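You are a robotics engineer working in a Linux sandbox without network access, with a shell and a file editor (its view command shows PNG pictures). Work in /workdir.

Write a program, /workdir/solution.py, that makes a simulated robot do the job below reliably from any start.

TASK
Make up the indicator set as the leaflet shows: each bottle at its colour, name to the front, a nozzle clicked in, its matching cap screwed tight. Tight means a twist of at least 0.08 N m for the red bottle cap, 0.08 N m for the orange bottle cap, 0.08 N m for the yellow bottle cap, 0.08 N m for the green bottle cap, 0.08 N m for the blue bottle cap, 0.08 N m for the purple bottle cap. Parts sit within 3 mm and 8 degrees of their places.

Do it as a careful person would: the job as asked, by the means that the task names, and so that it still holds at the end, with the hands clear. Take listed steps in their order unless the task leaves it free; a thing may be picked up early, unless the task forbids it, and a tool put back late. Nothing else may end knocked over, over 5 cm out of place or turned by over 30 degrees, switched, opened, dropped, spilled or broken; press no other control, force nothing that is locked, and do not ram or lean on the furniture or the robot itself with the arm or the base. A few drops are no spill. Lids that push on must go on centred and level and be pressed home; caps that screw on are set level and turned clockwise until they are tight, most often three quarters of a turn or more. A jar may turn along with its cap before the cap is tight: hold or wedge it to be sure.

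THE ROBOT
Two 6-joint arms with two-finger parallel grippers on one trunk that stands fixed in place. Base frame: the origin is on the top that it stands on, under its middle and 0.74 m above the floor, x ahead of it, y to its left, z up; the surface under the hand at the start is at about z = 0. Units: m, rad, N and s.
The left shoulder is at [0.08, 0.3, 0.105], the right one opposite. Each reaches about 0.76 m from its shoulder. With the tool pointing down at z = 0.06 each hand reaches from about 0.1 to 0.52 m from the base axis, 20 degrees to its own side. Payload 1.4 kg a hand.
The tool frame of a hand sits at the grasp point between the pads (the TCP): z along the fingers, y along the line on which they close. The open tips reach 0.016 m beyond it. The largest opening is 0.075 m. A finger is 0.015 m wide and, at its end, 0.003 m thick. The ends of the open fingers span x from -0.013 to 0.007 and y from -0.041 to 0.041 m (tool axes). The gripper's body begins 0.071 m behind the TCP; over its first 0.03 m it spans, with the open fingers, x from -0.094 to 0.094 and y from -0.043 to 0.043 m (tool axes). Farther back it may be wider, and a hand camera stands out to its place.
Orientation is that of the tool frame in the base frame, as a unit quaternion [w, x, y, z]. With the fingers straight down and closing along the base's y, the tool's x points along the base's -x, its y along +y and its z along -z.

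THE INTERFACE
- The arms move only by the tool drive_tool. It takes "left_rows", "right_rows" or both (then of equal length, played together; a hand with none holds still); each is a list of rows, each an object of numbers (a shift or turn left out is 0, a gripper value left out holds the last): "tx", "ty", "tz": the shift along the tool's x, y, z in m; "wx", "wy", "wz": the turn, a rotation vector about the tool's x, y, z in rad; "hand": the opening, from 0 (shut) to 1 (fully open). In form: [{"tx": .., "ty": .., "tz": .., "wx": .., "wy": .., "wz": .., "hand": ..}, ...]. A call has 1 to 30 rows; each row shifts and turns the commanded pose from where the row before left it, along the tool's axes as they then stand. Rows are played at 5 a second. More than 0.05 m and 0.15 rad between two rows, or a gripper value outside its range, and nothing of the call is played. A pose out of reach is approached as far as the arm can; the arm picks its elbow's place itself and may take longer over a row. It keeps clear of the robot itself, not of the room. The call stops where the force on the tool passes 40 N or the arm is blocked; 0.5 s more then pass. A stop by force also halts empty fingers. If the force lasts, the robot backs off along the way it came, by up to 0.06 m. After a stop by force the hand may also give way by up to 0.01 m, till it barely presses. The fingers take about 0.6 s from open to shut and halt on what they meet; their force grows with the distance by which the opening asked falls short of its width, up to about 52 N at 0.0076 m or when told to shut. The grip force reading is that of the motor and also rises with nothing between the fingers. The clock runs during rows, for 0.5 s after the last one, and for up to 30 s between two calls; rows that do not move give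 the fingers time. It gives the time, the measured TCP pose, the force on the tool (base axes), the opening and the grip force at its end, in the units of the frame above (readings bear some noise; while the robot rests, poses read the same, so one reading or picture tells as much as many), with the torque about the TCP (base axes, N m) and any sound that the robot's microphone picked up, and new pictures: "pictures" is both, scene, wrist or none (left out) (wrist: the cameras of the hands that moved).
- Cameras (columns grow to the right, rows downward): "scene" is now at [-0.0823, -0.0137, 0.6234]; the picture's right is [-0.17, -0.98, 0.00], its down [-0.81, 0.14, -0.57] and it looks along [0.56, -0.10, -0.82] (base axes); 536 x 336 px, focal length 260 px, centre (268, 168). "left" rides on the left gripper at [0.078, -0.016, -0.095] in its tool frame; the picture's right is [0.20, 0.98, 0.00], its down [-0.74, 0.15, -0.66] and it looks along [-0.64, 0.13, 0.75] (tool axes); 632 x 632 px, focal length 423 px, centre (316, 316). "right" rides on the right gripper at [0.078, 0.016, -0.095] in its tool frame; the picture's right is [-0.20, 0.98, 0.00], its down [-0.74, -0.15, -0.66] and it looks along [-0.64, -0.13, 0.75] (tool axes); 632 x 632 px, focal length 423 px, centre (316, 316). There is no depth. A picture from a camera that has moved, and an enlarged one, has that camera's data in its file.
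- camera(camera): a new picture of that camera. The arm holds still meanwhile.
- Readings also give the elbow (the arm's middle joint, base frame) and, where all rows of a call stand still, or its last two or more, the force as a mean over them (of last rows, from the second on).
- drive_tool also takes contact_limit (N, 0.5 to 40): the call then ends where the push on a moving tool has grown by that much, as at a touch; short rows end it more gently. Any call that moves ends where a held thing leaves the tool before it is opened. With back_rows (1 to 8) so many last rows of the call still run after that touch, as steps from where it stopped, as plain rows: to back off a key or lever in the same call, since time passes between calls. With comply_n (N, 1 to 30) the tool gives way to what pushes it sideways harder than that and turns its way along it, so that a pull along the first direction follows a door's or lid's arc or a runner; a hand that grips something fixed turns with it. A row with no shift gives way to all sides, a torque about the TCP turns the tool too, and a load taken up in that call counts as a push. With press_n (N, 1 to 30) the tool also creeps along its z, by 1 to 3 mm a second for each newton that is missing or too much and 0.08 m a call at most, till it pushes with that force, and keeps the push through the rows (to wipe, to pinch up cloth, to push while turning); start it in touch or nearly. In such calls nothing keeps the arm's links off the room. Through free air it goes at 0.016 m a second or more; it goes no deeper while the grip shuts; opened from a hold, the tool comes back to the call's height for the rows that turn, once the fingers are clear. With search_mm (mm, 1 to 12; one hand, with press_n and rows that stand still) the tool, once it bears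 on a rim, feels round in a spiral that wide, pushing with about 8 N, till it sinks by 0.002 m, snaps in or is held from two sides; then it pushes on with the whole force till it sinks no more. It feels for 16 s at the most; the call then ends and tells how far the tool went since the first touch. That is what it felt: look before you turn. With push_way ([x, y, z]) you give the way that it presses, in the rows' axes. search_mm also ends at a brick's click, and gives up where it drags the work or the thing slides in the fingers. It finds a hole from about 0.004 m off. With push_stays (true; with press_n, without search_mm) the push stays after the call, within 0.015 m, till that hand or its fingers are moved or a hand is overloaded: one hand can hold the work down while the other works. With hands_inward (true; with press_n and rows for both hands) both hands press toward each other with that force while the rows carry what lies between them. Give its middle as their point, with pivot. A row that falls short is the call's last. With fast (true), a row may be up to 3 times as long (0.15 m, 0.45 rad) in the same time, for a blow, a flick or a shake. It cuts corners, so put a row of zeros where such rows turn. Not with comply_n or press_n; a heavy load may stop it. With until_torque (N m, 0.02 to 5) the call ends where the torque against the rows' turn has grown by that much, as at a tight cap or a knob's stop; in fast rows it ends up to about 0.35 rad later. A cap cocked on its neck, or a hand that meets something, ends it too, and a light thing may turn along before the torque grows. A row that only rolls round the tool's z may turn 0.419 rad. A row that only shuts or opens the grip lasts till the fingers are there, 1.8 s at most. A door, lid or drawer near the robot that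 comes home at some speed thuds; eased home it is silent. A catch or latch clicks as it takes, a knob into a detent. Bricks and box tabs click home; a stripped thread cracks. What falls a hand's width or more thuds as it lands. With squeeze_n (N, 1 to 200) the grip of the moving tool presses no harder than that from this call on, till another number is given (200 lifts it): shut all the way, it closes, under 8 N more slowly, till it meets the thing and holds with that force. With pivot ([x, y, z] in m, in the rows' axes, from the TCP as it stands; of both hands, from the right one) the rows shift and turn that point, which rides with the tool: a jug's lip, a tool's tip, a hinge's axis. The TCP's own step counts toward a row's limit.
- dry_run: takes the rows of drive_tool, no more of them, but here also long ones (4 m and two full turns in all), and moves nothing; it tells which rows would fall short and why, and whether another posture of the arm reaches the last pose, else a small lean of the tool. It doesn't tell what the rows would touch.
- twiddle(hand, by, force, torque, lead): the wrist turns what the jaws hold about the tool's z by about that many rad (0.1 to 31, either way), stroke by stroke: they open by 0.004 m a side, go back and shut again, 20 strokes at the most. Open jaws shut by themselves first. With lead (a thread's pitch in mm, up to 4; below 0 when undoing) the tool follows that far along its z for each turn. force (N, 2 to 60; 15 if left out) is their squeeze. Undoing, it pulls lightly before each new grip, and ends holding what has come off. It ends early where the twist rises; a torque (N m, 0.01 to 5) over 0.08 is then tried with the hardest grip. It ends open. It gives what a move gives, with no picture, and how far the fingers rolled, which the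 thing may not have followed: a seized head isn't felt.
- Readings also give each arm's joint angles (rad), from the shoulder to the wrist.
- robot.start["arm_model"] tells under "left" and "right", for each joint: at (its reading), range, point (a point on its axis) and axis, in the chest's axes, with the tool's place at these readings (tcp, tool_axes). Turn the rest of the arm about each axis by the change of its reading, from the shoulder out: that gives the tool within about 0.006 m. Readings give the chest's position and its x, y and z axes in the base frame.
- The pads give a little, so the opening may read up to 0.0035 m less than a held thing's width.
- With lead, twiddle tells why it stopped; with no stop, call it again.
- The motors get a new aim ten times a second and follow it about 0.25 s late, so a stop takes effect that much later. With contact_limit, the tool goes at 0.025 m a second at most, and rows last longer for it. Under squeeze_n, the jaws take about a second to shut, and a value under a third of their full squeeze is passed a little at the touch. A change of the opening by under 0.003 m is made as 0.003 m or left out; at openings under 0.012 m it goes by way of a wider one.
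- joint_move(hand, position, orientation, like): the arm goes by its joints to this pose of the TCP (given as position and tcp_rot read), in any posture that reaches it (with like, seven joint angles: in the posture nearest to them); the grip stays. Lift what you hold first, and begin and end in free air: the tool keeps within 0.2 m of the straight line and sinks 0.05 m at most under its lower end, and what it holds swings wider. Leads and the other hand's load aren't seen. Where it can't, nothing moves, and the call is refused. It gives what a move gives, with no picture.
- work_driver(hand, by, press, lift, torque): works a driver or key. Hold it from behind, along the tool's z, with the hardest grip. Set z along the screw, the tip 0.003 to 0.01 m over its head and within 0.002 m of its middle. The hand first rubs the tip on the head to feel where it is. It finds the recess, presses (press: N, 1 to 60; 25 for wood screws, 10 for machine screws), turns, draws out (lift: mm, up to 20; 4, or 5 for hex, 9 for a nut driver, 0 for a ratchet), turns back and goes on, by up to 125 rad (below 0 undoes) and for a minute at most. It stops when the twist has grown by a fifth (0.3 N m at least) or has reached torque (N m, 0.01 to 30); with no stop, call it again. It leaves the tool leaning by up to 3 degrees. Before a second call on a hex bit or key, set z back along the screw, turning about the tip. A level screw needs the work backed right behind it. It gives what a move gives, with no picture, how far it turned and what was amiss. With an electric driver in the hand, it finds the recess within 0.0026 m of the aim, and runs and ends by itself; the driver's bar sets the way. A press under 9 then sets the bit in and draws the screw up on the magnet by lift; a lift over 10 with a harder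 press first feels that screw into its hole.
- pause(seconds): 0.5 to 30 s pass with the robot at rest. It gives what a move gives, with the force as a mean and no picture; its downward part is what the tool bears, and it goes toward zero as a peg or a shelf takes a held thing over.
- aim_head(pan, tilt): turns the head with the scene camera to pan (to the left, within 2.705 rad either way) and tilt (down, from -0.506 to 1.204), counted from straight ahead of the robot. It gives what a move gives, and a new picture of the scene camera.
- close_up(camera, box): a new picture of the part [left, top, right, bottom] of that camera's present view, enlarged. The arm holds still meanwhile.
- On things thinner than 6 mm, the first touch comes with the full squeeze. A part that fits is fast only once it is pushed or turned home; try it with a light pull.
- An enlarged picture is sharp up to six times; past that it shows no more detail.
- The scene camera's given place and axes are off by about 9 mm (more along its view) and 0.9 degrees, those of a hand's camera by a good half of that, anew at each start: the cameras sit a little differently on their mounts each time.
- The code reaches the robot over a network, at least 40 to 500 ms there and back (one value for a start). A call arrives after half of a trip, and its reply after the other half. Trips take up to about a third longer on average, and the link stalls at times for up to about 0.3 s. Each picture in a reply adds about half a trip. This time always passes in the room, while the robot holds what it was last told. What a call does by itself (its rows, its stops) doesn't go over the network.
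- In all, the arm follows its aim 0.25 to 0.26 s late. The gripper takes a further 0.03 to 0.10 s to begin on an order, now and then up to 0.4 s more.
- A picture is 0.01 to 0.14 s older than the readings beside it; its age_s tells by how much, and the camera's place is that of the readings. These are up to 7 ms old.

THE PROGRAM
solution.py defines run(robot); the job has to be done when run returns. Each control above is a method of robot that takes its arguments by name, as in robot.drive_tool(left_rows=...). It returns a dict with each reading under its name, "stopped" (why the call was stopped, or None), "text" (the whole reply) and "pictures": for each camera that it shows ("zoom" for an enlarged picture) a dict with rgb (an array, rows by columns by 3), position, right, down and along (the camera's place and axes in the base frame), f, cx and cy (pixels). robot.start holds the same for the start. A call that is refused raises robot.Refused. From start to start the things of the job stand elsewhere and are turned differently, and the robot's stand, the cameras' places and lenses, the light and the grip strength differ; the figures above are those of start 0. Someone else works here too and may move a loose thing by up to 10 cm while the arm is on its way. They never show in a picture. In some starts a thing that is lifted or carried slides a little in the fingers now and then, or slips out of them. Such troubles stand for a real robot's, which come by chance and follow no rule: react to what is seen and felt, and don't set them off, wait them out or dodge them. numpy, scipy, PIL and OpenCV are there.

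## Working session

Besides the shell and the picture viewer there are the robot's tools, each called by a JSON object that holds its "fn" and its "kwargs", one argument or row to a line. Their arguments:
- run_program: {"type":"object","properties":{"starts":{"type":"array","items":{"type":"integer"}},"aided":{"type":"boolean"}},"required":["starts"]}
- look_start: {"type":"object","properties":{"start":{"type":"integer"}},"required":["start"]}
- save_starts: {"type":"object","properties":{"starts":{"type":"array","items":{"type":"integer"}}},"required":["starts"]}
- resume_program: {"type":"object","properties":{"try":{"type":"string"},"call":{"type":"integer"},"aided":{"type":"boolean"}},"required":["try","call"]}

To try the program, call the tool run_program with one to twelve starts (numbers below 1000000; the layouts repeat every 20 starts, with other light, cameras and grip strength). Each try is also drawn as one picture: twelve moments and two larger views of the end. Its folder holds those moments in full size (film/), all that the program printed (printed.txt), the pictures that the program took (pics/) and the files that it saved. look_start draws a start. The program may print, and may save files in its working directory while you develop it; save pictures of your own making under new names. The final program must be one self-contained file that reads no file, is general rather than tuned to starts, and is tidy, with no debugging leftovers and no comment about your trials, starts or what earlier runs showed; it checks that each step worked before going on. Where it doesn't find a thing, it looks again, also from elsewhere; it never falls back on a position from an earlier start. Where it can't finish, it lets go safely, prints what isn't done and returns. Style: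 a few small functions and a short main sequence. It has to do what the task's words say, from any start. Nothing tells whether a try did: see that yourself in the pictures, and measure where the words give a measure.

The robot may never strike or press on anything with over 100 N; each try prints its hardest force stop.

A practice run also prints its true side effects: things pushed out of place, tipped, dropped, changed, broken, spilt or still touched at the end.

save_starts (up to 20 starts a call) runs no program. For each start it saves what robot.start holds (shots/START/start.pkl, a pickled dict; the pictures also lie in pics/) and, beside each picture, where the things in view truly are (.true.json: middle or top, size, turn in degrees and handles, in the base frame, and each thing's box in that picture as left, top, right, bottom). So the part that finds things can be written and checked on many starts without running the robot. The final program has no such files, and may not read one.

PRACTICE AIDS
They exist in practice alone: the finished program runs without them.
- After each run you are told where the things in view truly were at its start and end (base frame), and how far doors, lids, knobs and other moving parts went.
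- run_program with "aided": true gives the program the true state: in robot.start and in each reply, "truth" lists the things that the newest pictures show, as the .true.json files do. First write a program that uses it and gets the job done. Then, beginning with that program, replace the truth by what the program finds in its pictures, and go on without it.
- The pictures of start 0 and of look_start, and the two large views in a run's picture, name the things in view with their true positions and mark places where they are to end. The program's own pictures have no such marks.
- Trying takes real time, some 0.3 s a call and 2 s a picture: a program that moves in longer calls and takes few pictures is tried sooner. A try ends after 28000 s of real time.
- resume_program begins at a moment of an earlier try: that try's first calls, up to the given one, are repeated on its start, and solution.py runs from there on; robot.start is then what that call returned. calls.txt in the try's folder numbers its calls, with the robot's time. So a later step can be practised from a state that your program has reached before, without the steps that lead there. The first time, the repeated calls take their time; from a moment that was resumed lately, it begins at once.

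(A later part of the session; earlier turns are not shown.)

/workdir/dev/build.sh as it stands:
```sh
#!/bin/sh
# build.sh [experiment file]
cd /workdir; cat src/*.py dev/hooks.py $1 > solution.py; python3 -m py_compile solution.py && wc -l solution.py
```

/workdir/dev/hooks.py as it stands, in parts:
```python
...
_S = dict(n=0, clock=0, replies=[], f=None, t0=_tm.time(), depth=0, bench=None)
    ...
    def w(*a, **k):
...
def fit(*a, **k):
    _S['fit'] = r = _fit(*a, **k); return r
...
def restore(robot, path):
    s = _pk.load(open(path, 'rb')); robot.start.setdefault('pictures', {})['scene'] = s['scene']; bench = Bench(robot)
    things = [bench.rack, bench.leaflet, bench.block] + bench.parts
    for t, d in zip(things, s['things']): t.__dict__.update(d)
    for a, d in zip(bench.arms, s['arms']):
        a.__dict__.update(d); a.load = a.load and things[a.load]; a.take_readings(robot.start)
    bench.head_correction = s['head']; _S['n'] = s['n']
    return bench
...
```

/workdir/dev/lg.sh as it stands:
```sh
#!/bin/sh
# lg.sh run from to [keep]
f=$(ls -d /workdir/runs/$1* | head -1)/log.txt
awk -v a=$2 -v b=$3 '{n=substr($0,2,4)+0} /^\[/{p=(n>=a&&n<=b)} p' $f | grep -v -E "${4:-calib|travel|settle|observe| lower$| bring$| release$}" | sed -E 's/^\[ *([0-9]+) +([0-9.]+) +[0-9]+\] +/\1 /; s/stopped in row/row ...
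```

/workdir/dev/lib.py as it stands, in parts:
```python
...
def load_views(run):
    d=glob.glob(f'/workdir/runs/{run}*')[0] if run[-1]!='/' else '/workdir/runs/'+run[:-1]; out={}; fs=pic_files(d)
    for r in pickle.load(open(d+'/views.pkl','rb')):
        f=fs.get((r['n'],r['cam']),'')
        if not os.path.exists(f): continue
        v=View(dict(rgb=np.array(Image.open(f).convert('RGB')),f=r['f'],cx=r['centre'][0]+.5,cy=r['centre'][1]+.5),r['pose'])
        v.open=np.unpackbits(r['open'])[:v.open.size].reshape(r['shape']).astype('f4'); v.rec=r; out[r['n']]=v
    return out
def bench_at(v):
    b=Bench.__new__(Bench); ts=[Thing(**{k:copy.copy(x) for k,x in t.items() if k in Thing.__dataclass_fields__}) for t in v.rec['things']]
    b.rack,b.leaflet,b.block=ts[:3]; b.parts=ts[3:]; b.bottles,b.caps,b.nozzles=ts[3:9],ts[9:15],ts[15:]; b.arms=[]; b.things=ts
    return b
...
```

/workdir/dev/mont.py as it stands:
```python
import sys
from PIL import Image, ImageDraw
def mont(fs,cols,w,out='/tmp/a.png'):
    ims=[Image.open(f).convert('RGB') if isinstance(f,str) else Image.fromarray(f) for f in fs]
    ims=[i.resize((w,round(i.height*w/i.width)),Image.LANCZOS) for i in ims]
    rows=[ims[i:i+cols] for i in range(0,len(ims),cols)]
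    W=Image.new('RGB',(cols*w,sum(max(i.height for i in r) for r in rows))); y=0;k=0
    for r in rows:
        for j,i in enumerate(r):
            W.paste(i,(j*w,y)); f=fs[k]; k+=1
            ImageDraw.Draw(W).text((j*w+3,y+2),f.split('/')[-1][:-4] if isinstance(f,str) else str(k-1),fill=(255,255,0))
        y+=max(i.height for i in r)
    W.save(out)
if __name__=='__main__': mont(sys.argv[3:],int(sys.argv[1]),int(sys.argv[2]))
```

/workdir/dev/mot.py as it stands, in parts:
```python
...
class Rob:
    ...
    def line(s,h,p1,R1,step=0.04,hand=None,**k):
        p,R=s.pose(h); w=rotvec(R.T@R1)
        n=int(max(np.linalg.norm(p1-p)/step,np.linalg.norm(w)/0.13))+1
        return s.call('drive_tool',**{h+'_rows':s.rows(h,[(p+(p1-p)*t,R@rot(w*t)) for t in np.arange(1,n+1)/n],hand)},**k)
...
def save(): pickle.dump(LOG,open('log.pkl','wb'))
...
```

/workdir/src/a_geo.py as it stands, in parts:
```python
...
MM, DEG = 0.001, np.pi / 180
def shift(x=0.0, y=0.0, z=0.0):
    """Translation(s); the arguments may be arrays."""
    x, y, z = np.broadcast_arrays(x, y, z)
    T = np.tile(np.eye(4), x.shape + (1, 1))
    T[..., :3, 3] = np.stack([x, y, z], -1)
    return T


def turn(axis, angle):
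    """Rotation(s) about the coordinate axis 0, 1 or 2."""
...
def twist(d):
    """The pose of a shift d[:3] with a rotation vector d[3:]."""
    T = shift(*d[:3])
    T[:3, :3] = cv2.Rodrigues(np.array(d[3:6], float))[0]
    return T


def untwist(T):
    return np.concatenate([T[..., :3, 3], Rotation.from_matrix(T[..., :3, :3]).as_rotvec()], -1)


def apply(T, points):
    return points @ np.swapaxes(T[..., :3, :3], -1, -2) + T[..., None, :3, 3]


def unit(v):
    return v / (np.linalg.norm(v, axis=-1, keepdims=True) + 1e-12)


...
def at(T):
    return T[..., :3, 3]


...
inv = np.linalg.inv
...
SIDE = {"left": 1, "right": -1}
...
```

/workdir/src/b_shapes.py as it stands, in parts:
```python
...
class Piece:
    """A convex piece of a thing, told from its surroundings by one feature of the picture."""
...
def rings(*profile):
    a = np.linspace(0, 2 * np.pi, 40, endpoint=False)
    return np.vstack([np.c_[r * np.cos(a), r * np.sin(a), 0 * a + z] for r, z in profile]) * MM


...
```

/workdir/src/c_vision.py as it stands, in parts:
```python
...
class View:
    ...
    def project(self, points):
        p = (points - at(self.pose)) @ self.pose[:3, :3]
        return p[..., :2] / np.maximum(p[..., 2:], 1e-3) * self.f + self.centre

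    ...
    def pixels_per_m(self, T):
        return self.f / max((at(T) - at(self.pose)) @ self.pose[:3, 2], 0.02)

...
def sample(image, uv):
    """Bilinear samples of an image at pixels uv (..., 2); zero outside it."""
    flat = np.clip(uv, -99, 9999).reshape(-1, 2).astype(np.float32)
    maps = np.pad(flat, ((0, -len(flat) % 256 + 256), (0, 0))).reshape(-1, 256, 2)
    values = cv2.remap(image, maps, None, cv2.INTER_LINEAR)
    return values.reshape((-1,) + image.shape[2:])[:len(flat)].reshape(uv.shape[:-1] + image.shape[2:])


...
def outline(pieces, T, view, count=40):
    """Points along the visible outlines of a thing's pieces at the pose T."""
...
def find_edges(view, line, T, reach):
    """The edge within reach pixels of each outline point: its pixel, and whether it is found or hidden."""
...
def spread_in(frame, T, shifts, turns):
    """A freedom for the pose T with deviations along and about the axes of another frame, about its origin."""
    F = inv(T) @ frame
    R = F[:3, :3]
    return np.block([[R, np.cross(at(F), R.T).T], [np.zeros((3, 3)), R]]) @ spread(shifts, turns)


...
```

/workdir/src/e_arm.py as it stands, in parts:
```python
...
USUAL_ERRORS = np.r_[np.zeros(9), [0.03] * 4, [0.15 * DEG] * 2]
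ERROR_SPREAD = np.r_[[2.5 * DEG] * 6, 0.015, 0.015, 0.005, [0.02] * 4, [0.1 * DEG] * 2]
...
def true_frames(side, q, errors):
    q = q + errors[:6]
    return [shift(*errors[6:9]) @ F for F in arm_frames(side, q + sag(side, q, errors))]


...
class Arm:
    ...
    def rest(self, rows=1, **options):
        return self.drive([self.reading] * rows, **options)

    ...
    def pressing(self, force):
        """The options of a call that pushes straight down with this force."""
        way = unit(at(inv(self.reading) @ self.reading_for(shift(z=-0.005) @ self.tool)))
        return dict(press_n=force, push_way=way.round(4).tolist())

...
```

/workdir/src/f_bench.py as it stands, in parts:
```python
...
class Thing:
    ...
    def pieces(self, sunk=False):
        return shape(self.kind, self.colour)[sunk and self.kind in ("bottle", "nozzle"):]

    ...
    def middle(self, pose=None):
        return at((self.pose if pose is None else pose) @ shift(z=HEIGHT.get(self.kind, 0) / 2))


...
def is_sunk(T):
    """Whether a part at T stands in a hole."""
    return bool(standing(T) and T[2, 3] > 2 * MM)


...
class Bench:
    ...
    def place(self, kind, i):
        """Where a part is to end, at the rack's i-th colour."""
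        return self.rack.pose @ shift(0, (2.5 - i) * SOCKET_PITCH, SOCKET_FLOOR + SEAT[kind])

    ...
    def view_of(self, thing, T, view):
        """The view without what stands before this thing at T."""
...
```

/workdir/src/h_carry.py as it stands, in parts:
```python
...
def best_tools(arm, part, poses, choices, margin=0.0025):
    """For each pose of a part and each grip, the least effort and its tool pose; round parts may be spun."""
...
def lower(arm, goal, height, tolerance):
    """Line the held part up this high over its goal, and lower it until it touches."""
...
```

```bash
cd /workdir && cat > /tmp/q.py <<'E'
import sys; sys.path.insert(0,'/workdir/dev')
from lib import *
np.set_printoptions(precision=2,suppress=True,linewidth=200)
D=pickle.load(open('/workdir/dev/hts.pkl','rb'))
def solve(s,a,spreads,useH,nS=None,usual=None):
    S=a['S'][:nS]; qs,tools,W=map(np.array,zip(*S)); M=a['mount']
    H=[h for h in a['H'] if h['kind'] in('bottle','cap','cap-') and h['sd']<0.0022]
    hq=np.array([h['q'] for h in H]); hl=np.array([h['local'] for h in H]); hz=np.array([h['z'] for h in H]); hs=np.array([max(h['sd'],0.0012) for h in H])
    u=np.r_[USUAL_ERRORS,np.zeros(len(spreads)-15)] if usual is None else usual
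    C=shift(0.27,-0.06,0.022)
    def model(e,q):
        F=true_frames(s,q,e[:15]); T=F[-1]
        T=shift(*(e[25]*F[0][...,:3,2]+e[26]*F[1][...,:3,2]+e[27]*F[2][...,:3,2]+e[28]*F[3][...,:3,2]).T)@T
        return C@twist(np.r_[0,0,0,e[21:23],0])@inv(C)@T@M@twist(e[15:21])@inv(M)
    def hm(e): return (apply(model(e,hq),hl[:,None])[:,0,2]-hz)
    def misses(x):
        e=u+spreads*x
        return np.r_[(W@untwist(inv(tools)@C@twist(np.r_[0,0,0,e[23:25],0])@inv(C)@model(e,qs))[...,None]).ravel(),hm(e)/hs*useH,x]
    r=least_squares(misses,np.zeros(len(spreads)),loss='soft_l1',f_scale=2); e=u+spreads*r.x
    return e,np.sqrt(np.mean(r.fun[:6*len(S)]**2)),hm(e)*1e3,r.cost
base=np.r_[ERROR_SPREAD,np.zeros(14)]
def sp(sag=0.02,mt=0,mr=0,tilt=0,rack=0,link=0):
    s=base.copy(); s[9:13]=sag; s[15:18]=mt*MM; s[18:21]=mr*DEG; s[21:23]=tilt*DEG; s[23:25]=rack*DEG; s[25:29]=link*MM; return s
if __name__=='__main__':
  for name,s_,useH,nS in [('base tilt',sp(0.01,1,0.3,0.7),1,None),('rack tilt',sp(0.01,1,0.3,0,0.7),1,None),('both',sp(0.01,1,0.3,0.7,0.7),1,None),('links',sp(0.01,1,0.3,0,0,5),1,None),('all',sp(0.01,1,0.3,0.7,0.7,5),1,None)]:
    print(name); tot=0
    for run,d in D.items():
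      for s,a in d.items():
        e,rms,h,c=solve(s,a,s_,useH,nS); tot+=c; print('  ',run[-2:],s[0],'rms %.2f h %.1f±%.1f max %.1f'%(rms,h.mean(),h.std(),abs(h).max()),e[9:13]*100,e[21:25]/DEG,e[25:]*1e3)
    print('  cost',tot)
E
cp /tmp/q.py dev/calx.py; python3 /tmp/q.py
```

```text
base tilt
   25 l rms 0.39 h 0.6±0.8 max 1.9 [2.29 2.81 2.96 3.05] [-0.06 -0.47  0.    0.  ] [0. 0. 0. 0.]
   25 r rms 0.30 h -0.0±0.8 max 1.5 [2.49 2.96 3.05 3.02] [-0.12 -0.42  0.    0.  ] [0. 0. 0. 0.]
   21 l rms 0.41 h 0.4±1.1 max 2.5 [2.57 3.13 3.27 3.  ] [ 0.2  -0.37  0.    0.  ] [0. 0. 0. 0.]
   21 r rms 0.50 h 0.5±1.3 max 3.2 [3.14 3.25 2.96 3.  ] [-0.16 -0.44  0.    0.  ] [0. 0. 0. 0.]
   24 l rms 0.47 h 0.6±1.2 max 2.1 [2.48 2.97 3.11 2.98] [ 0.14 -0.64  0.    0.  ] [0. 0. 0. 0.]
   24 r rms 0.47 h 1.0±1.9 max 3.8 [2.64 2.98 3.12 3.  ] [-0.05 -0.57  0.    0.  ] [0. 0. 0. 0.]
   27 l rms 0.62 h 1.0±0.7 max 2.6 [1.61 2.71 3.05 2.92] [-0.25 -0.31  0.    0.  ] [0. 0. 0. 0.]
   27 r rms 0.54 h -0.4±1.4 max 2.6 [0.84 2.95 3.22 2.98] [-0.45 -0.3   0.    0.  ] [0. 0. 0. 0.]
  cost 236.8736994586902
rack tilt
   25 l rms 0.38 h -0.4±1.0 max 2.0 [2.25 2.84 3.06 3.03] [ 0.    0.    0.29 -0.17] [0. 0. 0. 0.]
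   25 r rms 0.30 h -1.1±0.4 max 1.6 [2.36 2.92 3.07 3.02] [ 0.    0.   -0.02 -0.45] [0. 0. 0. 0.]
   21 l rms 0.42 h -1.0±1.6 max 3.7 [2.46 2.91 3.35 2.97] [ 0.    0.    0.1  -0.42] [0. 0. 0. 0.]
   21 r rms 0.50 h -0.2±1.6 max 3.2 [2.97 3.15 2.93 2.97] [ 0.    0.   -0.18 -0.37] [0. 0. 0. 0.]
   24 l rms 0.46 h -0.5±1.9 max 4.8 [2.49 3.01 3.14 2.98] [ 0.    0.    0.2  -0.58] [0. 0. 0. 0.]
   24 r rms 0.47 h 1.7±2.3 max 3.9 [2.83 3.05 3.15 3.  ] [ 0.    0.    0.04 -0.52] [0. 0. 0. 0.]
   27 l rms 0.59 h 0.4±0.7 max 1.8 [1.68 2.78 3.2  2.92] [ 0.    0.    0.45 -0.04] [0. 0. 0. 0.]
   27 r rms 0.54 h -2.1±2.3 max 6.7 [1.57 2.77 3.36 3.06] [ 0.    0.   -0.18 -0.31] [0. 0. 0. 0.]
  cost 306.3618962408785
both
   25 l rms 0.37 h -0.0±0.5 max 1.1 [2.15 2.84 3.01 3.04] [-0.07 -0.59  0.24  0.28] [0. 0. 0. 0.]
   25 r rms 0.30 h -0.1±0.5 max 0.8 [2.47 2.95 3.04 3.02] [-0.23 -0.17  0.14 -0.29] [0. 0. 0. 0.]
   21 l rms 0.40 h 0.1±1.1 max 2.2 [2.5  3.15 3.31 2.99] [ 0.27 -0.24  0.16 -0.05] [0. 0. 0. 0.]
   21 r rms 0.49 h 0.2±1.2 max 2.7 [3.09 3.29 2.95 2.97] [-0.05 -0.81 -0.14  0.4 ] [0. 0. 0. 0.]
   24 l rms 0.45 h 0.0±1.1 max 1.8 [2.45 2.97 3.2  2.98] [ 0.15 -0.77  0.28  0.26] [0. 0. 0. 0.]
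   24 r rms 0.46 h 0.8±1.9 max 4.0 [2.57 3.03 3.14 3.  ] [-0.13 -0.83  0.06  0.35] [0. 0. 0. 0.]
   27 l rms 0.59 h 0.1±0.7 max 1.6 [1.64 2.76 3.16 2.92] [-0.17 -0.13  0.45 -0.  ] [0. 0. 0. 0.]
   27 r rms 0.51 h -0.2±1.0 max 2.9 [2.05 3.33 3.39 3.03] [-0.28 -1.17  0.05  0.88] [0. 0. 0. 0.]
  cost 209.95574436840596
links
   25 l rms 0.47 h 0.3±1.1 max 1.7 [3.27 2.83 3.05 3.01] [0. 0. 0. 0.] [ 0.07  0.89  0.87 -1.4 ]
   25 r rms 0.39 h -0.9±0.5 max 1.4 [2.49 3.08 3.1  3.01] [0. 0. 0. 0.] [ 0.24  0.14  1.86 -2.96]
   21 l rms 0.50 h -0.7±1.6 max 3.5 [2.64 2.8  3.14 2.99] [0. 0. 0. 0.] [-0.58 -1.03 -2.61  0.4 ]
   21 r rms 0.61 h 0.1±1.6 max 3.4 [3.32 2.58 2.97 3.02] [0. 0. 0. 0.] [ 0.2   0.2   0.26 -1.33]
   24 l rms 0.62 h -0.2±1.8 max 4.5 [2.37 3.04 3.05 2.98] [0. 0. 0. 0.] [ 0.21 -0.85 -1.52  0.64]
   24 r rms 0.56 h 1.7±2.2 max 3.8 [3.35 3.23 3.14 2.98] [0. 0. 0. 0.] [ 0.24  0.43 -0.22 -1.25]
   27 l rms 0.63 h 1.0±0.8 max 2.3 [2.55 2.73 3.11 2.95] [0. 0. 0. 0.] [-0.26  1.39 -2.26  2.52]
   27 r rms 0.64 h -1.8±2.5 max 7.1 [2.43 2.66 2.91 3.04] [0. 0. 0. 0.] [-0.39 -0.44 -1.97 -1.16]
  cost 359.1739331059945
all
   25 l rms 0.35 h -0.0±0.5 max 1.0 [2.73 2.75 2.95 3.01] [-0.07 -0.58  0.23  0.2 ] [ 0.37  1.32  0.49 -0.79]
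   25 r rms 0.28 h -0.1±0.5 max 0.8 [2.65 2.83 2.95 3.  ] [-0.23 -0.18  0.17 -0.28] [ 0.29  0.44  0.83 -1.59]
   21 l rms 0.39 h 0.1±1.0 max 2.1 [2.81 2.94 3.09 3.01] [ 0.28 -0.25  0.15 -0.04] [-0.49  0.74 -1.97  0.32]
   21 r rms 0.49 h 0.2±1.1 max 2.7 [3.47 3.26 2.89 2.92] [-0.06 -0.83 -0.12  0.39] [ 0.29  0.53  0.69 -1.34]
   24 l rms 0.45 h -0.0±1.1 max 1.8 [2.46 2.96 3.09 2.97] [ 0.18 -0.74  0.3   0.27] [-0.13 -0.19 -1.49 -0.78]
   24 r rms 0.45 h 0.7±1.9 max 3.8 [2.86 2.87 2.99 2.99] [-0.14 -0.82  0.07  0.33] [ 0.5   0.65 -0.07 -0.8 ]
   27 l rms 0.59 h 0.1±0.6 max 1.5 [2.09 2.66 3.09 2.96] [-0.17 -0.14  0.4  -0.03] [ 0.    1.02 -2.13  2.35]
   27 r rms 0.51 h -0.2±1.0 max 2.9 [2.27 2.89 2.96 3.04] [-0.29 -1.18  0.06  0.89] [-0.03  0.46 -1.41 -1.14]
  cost 201.7937669507547
```

```bash
cd /workdir && cat > /tmp/q.py <<'E'
exec(open('/workdir/dev/calx.py').read().split("if __name__")[0])
u=np.r_[USUAL_ERRORS,np.zeros(14)]; u[22]=-0.4*DEG; u[9]=0.025
for name,s_,useH,nS in [('old 7',sp(),0,7),('tilt 7',sp(0.005,0,0,0.4),0,7),('tilt+mount 7',sp(0.005,1,0.3,0.4),0,7),('tilt all',sp(0.005,0,0,0.4),0,None),('tilt+mount all',sp(0.005,1,0.3,0.4),0,None),('tilt+mount+rack all',sp(0.005,1,0.3,0.4,0.2),0,None),('tilt H',sp(0.005,0,0,0.4),1,None)]:
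    R=[solve(s,a,s_,useH,nS,None if 'old' in name else u) for d in D.values() for s,a in d.items()]
    h=np.concatenate([r[2] for r in R]); print('%-20s'%name,'rms %.2f'%np.sqrt(np.mean(h**2)),' | '.join('%.1f..%.1f'%(r[2].min(),r[2].max()) for r in R))
print('nozzles after the fit with heights')
for run,d in D.items():
  for s,a in d.items():
    e=solve(s,a,sp(0.005,0,0,0.4),1,None,u)[0]; C=shift(0.27,-0.06,0.022)
    o={}
    for h in a['H']:
        if 'nozzle' in h['kind'] and h['sd']<0.005:
            T=C@twist(np.r_[0,0,0,e[21:23],0])@inv(C)@true_frames(s,h['q'],e[:15])[-1]; o.setdefault(h['kind'],[]).append((apply(T,h['local'][None])[0,2]-h['z'])*1e3)
    print(run,s,{k:'%.1f±%.1f n%d'%(np.mean(v),np.std(v),len(v)) for k,v in o.items()})
E
python3 /tmp/q.py
```

```text
old 7                rms 2.63 -1.8..1.9 | -1.7..0.6 | -3.9..1.7 | -4.4..3.7 | -5.0..3.4 | -2.9..4.4 | 0.1..2.9 | -8.4..3.2
tilt 7               rms 1.55 -0.6..2.7 | -1.1..1.8 | -1.6..2.8 | -0.1..3.3 | -1.3..2.7 | -1.8..3.8 | 0.6..3.4 | -2.4..2.4
tilt+mount 7         rms 1.52 -0.3..2.2 | -0.9..1.5 | -1.5..2.8 | -0.0..3.4 | -1.3..2.6 | -1.5..3.9 | 1.2..3.7 | -2.7..2.3
tilt all             rms 1.83 -0.8..2.5 | -1.0..1.8 | -1.6..2.7 | -0.9..3.2 | -1.7..2.6 | -2.1..3.7 | 1.2..3.9 | -4.7..2.7
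tilt+mount all       rms 1.82 -0.7..2.2 | -1.0..1.4 | -1.6..2.7 | -0.7..3.5 | -1.6..2.7 | -2.0..3.7 | 1.3..3.8 | -4.7..2.8
tilt+mount+rack all  rms 1.84 -0.7..2.1 | -1.0..1.3 | -1.9..2.5 | -0.9..3.4 | -1.9..2.3 | -2.1..3.7 | 1.3..3.7 | -4.9..2.8
tilt H               rms 1.39 -0.8..1.9 | -1.1..1.8 | -1.9..2.6 | -1.1..3.1 | -2.2..2.2 | -2.0..3.7 | 0.1..2.7 | -2.7..2.5
nozzles after the fit with heights
018_start25 left {'nozzles': '2.4±0.9 n7'}
018_start25 right {'nozzles': '3.9±0.5 n13', 'nozzle-': '1.7±0.0 n1'}
018_start21 left {'nozzles': '2.6±1.0 n21'}
018_start21 right {'nozzles': '3.0±0.5 n12', 'nozzle-': '2.4±1.0 n11'}
023_start24 left {'nozzle-': '2.1±1.9 n4', 'nozzles': '1.9±1.7 n18'}
023_start24 right {'nozzles': '3.9±0.7 n15', 'nozzle': '3.5±0.0 n1', 'nozzle-': '3.4±1.0 n3'}
023_start27 left {'nozzles': '3.7±1.3 n18', 'nozzle-': '2.1±2.3 n5'}
023_start27 right {'nozzles': '4.3±0.4 n25', 'nozzle': '3.7±0.0 n1'}
```

```bash
cd /workdir && cat > /tmp/q.py <<'E'
import sys; sys.path.insert(0,'/workdir/dev')
from lib import *
def pcs(p,sunk): 
    return [Piece(rings(*pr),'light') for pr in ([(p[0],0),(p[1],p[2])],[(p[3],p[2]),(p[3],p[4])],[(p[5],p[4]),(p[6],p[7])])][sunk:]
p0=np.array([5.4,5.6,8,7.5,16,4.3,1.6,30.5])
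groups={}
for run in ('018_start25','018_start21','023_start24','023_start27'):
  V=load_views(run+'/')
  for n,v in V.items():
    if n<44: continue
    b=bench_at(v); hand=v.rec['cam'] in SIDE
    tags=v.project(apply(b.rack.pose,np.array([q.corners.mean(0) for q in b.rack.pieces()[:6]])))
    if hand and sample(v.open,tags).sum()<2.5: continue
    if not hand and not b.bottles[5].placed: continue
    for i,p in enumerate(b.nozzles):
        if p.pose is None or v.rec['load']==15+i or v.pixels_per_m(p.pose)<1700 or b.caps[i].placed or not sample(v.open,v.project(p.middle()[None])).any(): continue
        if p.placed and not p.done: continue
        sunk=is_sunk(p.pose); vv=b.view_of(p,p.pose,v)
        f=fit(pcs(p0,sunk),p.pose,[vv],spread_in(shift(*p.middle()),p.pose,[2,2,0],[0,0,8]),2*MM)
        if f.score>0.75 and f.shown>0.9: groups.setdefault(('hand' if hand else 'head','seated' if p.placed else 'block' if sunk else 'table'),[]).append((vv,f.pose,sunk))
for key,items in groups.items():
    items=items[::max(1,len(items)//40)]
    JJ=np.zeros((8,8)); Jr=np.zeros(8)
    for v,T,sunk in items:
        P=pcs(p0,sunk); line=outline(P,T,v); e,ok,_=find_edges(v,line,T,3.0); k=v.pixels_per_m(T)
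        # each outline point as a blend of its piece's two rings
        z=line.points[:,2]/MM; r=np.hypot(*line.points[:,:2].T)/MM; u=unit(line.points*[1,1,0])
        piece=np.where(r>7,1,np.where(z>12,2,0)); D=np.zeros((len(z),8,3))
        for j in range(len(z)):
            if piece[j]==0: t=z[j]/8; D[j,0]=u[j]*(1-t); D[j,1]=u[j]*t
            elif piece[j]==1: t=(z[j]-8)/8; D[j,3]=u[j]; D[j,2]=Z*(1-t); D[j,4]=Z*t
            else: t=(z[j]-16)/14.5; D[j,5]=u[j]*(1-t); D[j,6]=u[j]*t; D[j,7]=Z*t
        base=v.project(apply(T,line.points)); nrm=line.normals
        J=np.stack([((v.project(apply(T,line.points+D[:,a]*MM))-base)*nrm).sum(1) for a in range(8)],1)
        N=np.stack([((v.project(apply(M@T,line.points))-base)*nrm).sum(1) for M in (shift(MM),shift(0,MM),shift(*at(T))@turn(2,DEG)@shift(*-at(T)))],1)
        res=((e-base)*nrm).sum(1); w=ok*(abs(res)<2.2)*1.0; J,N,res=J*w[:,None],N*w[:,None],res*w
        Pj=np.eye(len(z))-N@np.linalg.pinv(N,rcond=1e-2); JJ+=J.T@Pj@J; Jr+=J.T@Pj@res
    C=inv(JJ+np.eye(8)*2); print(key,len(items),(p0+C@Jr).round(2),np.sqrt(np.diag(C)*0.4).round(2))
E
python3 /tmp/q.py
```

```text
('hand', 'seated') 46 [ 5.4   5.6   7.57  7.66 16.33  4.42  1.67 30.59] [0.45 0.45 0.27 0.02 0.26 0.07 0.03 0.24]
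('hand', 'block') 21 [ 5.4   5.6   7.7   7.57 16.25  4.73  1.45 30.54] [0.45 0.45 0.28 0.03 0.27 0.11 0.06 0.25]
('hand', 'table') 8 [ 5.23  5.7   8.08  7.59 16.84  4.61  1.39 31.32] [0.07 0.07 0.09 0.04 0.2  0.06 0.06 0.09]
```

```bash
cd /workdir && cat >> dev/hooks.py <<'E'
def restore_view(robot, run, n):
    import glob
    d = '/workdir/runs/' + run
    snaps = [(_pk.load(open(f, 'rb'))['n'], f) for f in glob.glob(d + '/snap_*.pkl')]
    bench = restore(robot, max(s for s in snaps if s[0] <= n)[1])
    rec = next(r for r in _pk.load(open(d + '/views.pkl', 'rb')) if r['n'] == n)
    for t, dd in zip([bench.rack, bench.leaflet, bench.block] + bench.parts, rec['things']): t.__dict__.update(dd)
    arm = bench.arms[rec['cam'] == 'right']; arm.correction = np.eye(4); arm.correction = rec['tool'] @ inv(arm.tool)
    if rec['load']: arm.load = bench.things[rec['load']]; arm.hold = inv(arm.tool) @ arm.load.pose; arm.shut = True
    _S['n'] = n
    return bench, arm
E
cat > dev/exp13.py <<'E'
def experiment(robot):
    bench, arm = restore_view(robot, '023_start27', 403)
    goal = bench.place('nozzle', 5); _, tools = best_tools(arm, arm.load, goal[None], inv(arm.hold)[None], MM); goal = tools[0, 0] @ arm.hold
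    lower(arm, goal, 0.013, 0.0009)
    for k in range(2):
        r = arm.rest(2, search_mm=8, **arm.pressing(25))
        print(r['clock'], P(arm.tool), r.get('heard'), [l for l in r['text'].split('\n') if 'touch' in l or 'stopped' in l])
        if bench.clicks: break
        r = arm.rest(10, **arm.pressing(25)); print('plain', r['clock'], P(arm.tool), r.get('heard'), r['right_ft_force'])
        if bench.clicks: break
E
sh dev/build.sh dev/exp13.py
```

```text
1729 solution.py
```

{"fn": "resume_program", "kwargs": {
  "try": "023_start27",
  "call": 403
}}

```text
start 27: the program ran to its end; ended at 836 s after 13 calls; force stops 0; side effects: dr nozzle is still touched; dr bottle purple is still touched; picture: runs/024_start27/film.png
truly, at the start (base frame, m): red dropper bottle middle [0.45, 0.276, 0.038], turned -101.0 degrees; orange dropper bottle middle [0.347, 0.161, 0.038], turned -104.0 degrees; yellow dropper bottle middle [0.371, 0.379, 0.038], turned -64.0 degrees; green dropper bottle middle [0.311, 0.321, 0.038], turned -99.0 degrees; blue dropper bottle middle [0.404, 0.169, 0.038], turned -81.0 degrees; purple dropper bottle middle [0.353, 0.244, 0.038], turned 56.0 degrees; dropper nozzle middle [0.402, 0.095, 0.008], turned 136.0 degrees; dropper nozzle middle [0.336, 0.017, 0.024], turned -84.0 degrees; orange bottle cap middle [0.27, -0.331, 0.02], turned -79.0 degrees; yellow bottle cap middle [0.21, -0.348, 0.02], turned -68.0 degrees; green bottle cap middle [0.474, -0.419, 0.02], turned -90.0 degrees; dropper nozzle middle [0.349, -0.117, 0.024], turned -84.0 degrees; blue bottle cap middle [0.238, -0.28, 0.02], turned -50.0 degrees; dropper nozzle middle [0.353, -0.162, 0.024], turned -84.0 degrees; purple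 bottle cap middle [0.338, -0.316, 0.02], turned -122.0 degrees; nozzle block middle [0.343, -0.05, 0.008], turned -84.0 degrees
truly, at the end (base frame, m): red dropper bottle middle [0.28, 0.083, 0.043], turned -90.0 degrees; orange dropper bottle middle [0.28, 0.025, 0.043], turned -90.0 degrees; yellow dropper bottle middle [0.28, -0.033, 0.043], turned -90.0 degrees; green dropper bottle middle [0.28, -0.091, 0.043], turned -90.0 degrees; blue dropper bottle middle [0.28, -0.149, 0.043], turned -90.0 degrees; purple dropper bottle middle [0.28, -0.205, 0.044], turned -90.0 degrees; dropper nozzle middle [0.279, -0.202, 0.091], turned 27.0 degrees; red bottle cap middle [0.327, -0.487, 0.013], turned -175.0 degrees; dropper nozzle middle [0.28, 0.083, 0.089], turned -74.0 degrees; orange bottle cap middle [0.27, -0.331, 0.02], turned -79.0 degrees; dropper nozzle middle [0.28, 0.025, 0.089], turned -74.0 degrees; yellow bottle cap middle [0.21, -0.348, 0.02], turned -68.0 degrees; dropper nozzle middle [0.343, -0.073, 0.024], turned -85.0 degrees; green bottle cap middle [0.474, -0.419, 0.02], turned -90.0 degrees; dropper nozzle middle [0.28, -0.149, 0.088], turned -73.0 degrees; blue bottle cap middle [0.238, -0.28, 0.02], turned -50.0 degrees
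813.6 (288.9,-217.8,99.2 h-165 l166.2) None ['the right tool went since the first touch: [-0.0018, 0.0011, -0.0033]']
plain 816.4 (288.9,-217.7,96.4 h-165 l164.6) None [-1.5, -2.9, 23.2]
833.4 (287.7,-213.5,100.1 h-165 l166.2) None ['the right tool went since the first touch: [-0.001, 0.0042, 0.0009]']
plain 836.1 (288.6,-213.4,97.1 h-164 l164.9) None [-1.3, -3.9, 24.6]
calls 416 clock 836.1 real 1044 cpu 2
```

```bash
cd /workdir && W=250 sh dev/lg.sh 024_start27 400 420 xx; ls runs/024_start27/film; python3 -c "
from PIL import Image
im=Image.open('runs/024_start27/film.png'); print(im.size); im.crop((640,600,1280,1000)).resize((1280,800),Image.LANCZOS).save('/tmp/a.png')"
```

```text
403 lower
404 settle 1 [-3.1 1.9 0.0 | 0.6 0.2 0.2] -> [-0.4 -0.3 1.6 | 0.4 -0.3 -0.2]
405 right {'cl': 5} tool (290.9,-220.3,116.4 h-165 l169.9) w13.7 F [-0.1, 0.2, 0.9] g 33.2 
411 settle 6 [2.3 -0.4 3.1 | 0.0 -0.1 -0.4] -> [-0.2 0.8 0.8 | 0.0 -0.2 0.1]
412 right {'cl': 5} tool (290.4,-219.4,103.5 h-165 l169.2) w13.7 F [-0.2, -0.4, 1.0] g 33.1 stop: row 7 TOUCH {}
413 right {'search_mm': 8, 'press_n': 25} tool (288.9,-217.8,99.2 h-165 l166.2) w13.7 F [0.9, -1.8, 9.7] g 33.1 stop:  {'went': [-0.0018, 0.0011, -0.0033]}
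414 right {'press_n': 25} tool (288.9,-217.7,96.4 h-165 l164.6) w13.7 F [-1.5, -2.9, 23.2] g 33.3 
415 right {'search_mm': 8, 'press_n': 25} tool (287.7,-213.5,100.1 h-165 l166.2) w13.7 F [0.4, -3.7, 10.8] g 33.1 stop:  {'went': [-0.001, 0.0042, 0.0009]}
416 right {'press_n': 25} tool (288.6,-213.4,97.1 h-164 l164.9) w13.7 F [-1.3, -3.9, 24.6] g 32.7 
416 END
00_0s.png
01_37s.png
02_61s.png
03_99s.png
04_141s.png
05_199s.png
06_247s.png
07_358s.png
08_491s.png
09_645s.png
10_717s.png
11_836s.png
(1280, 1000)
```

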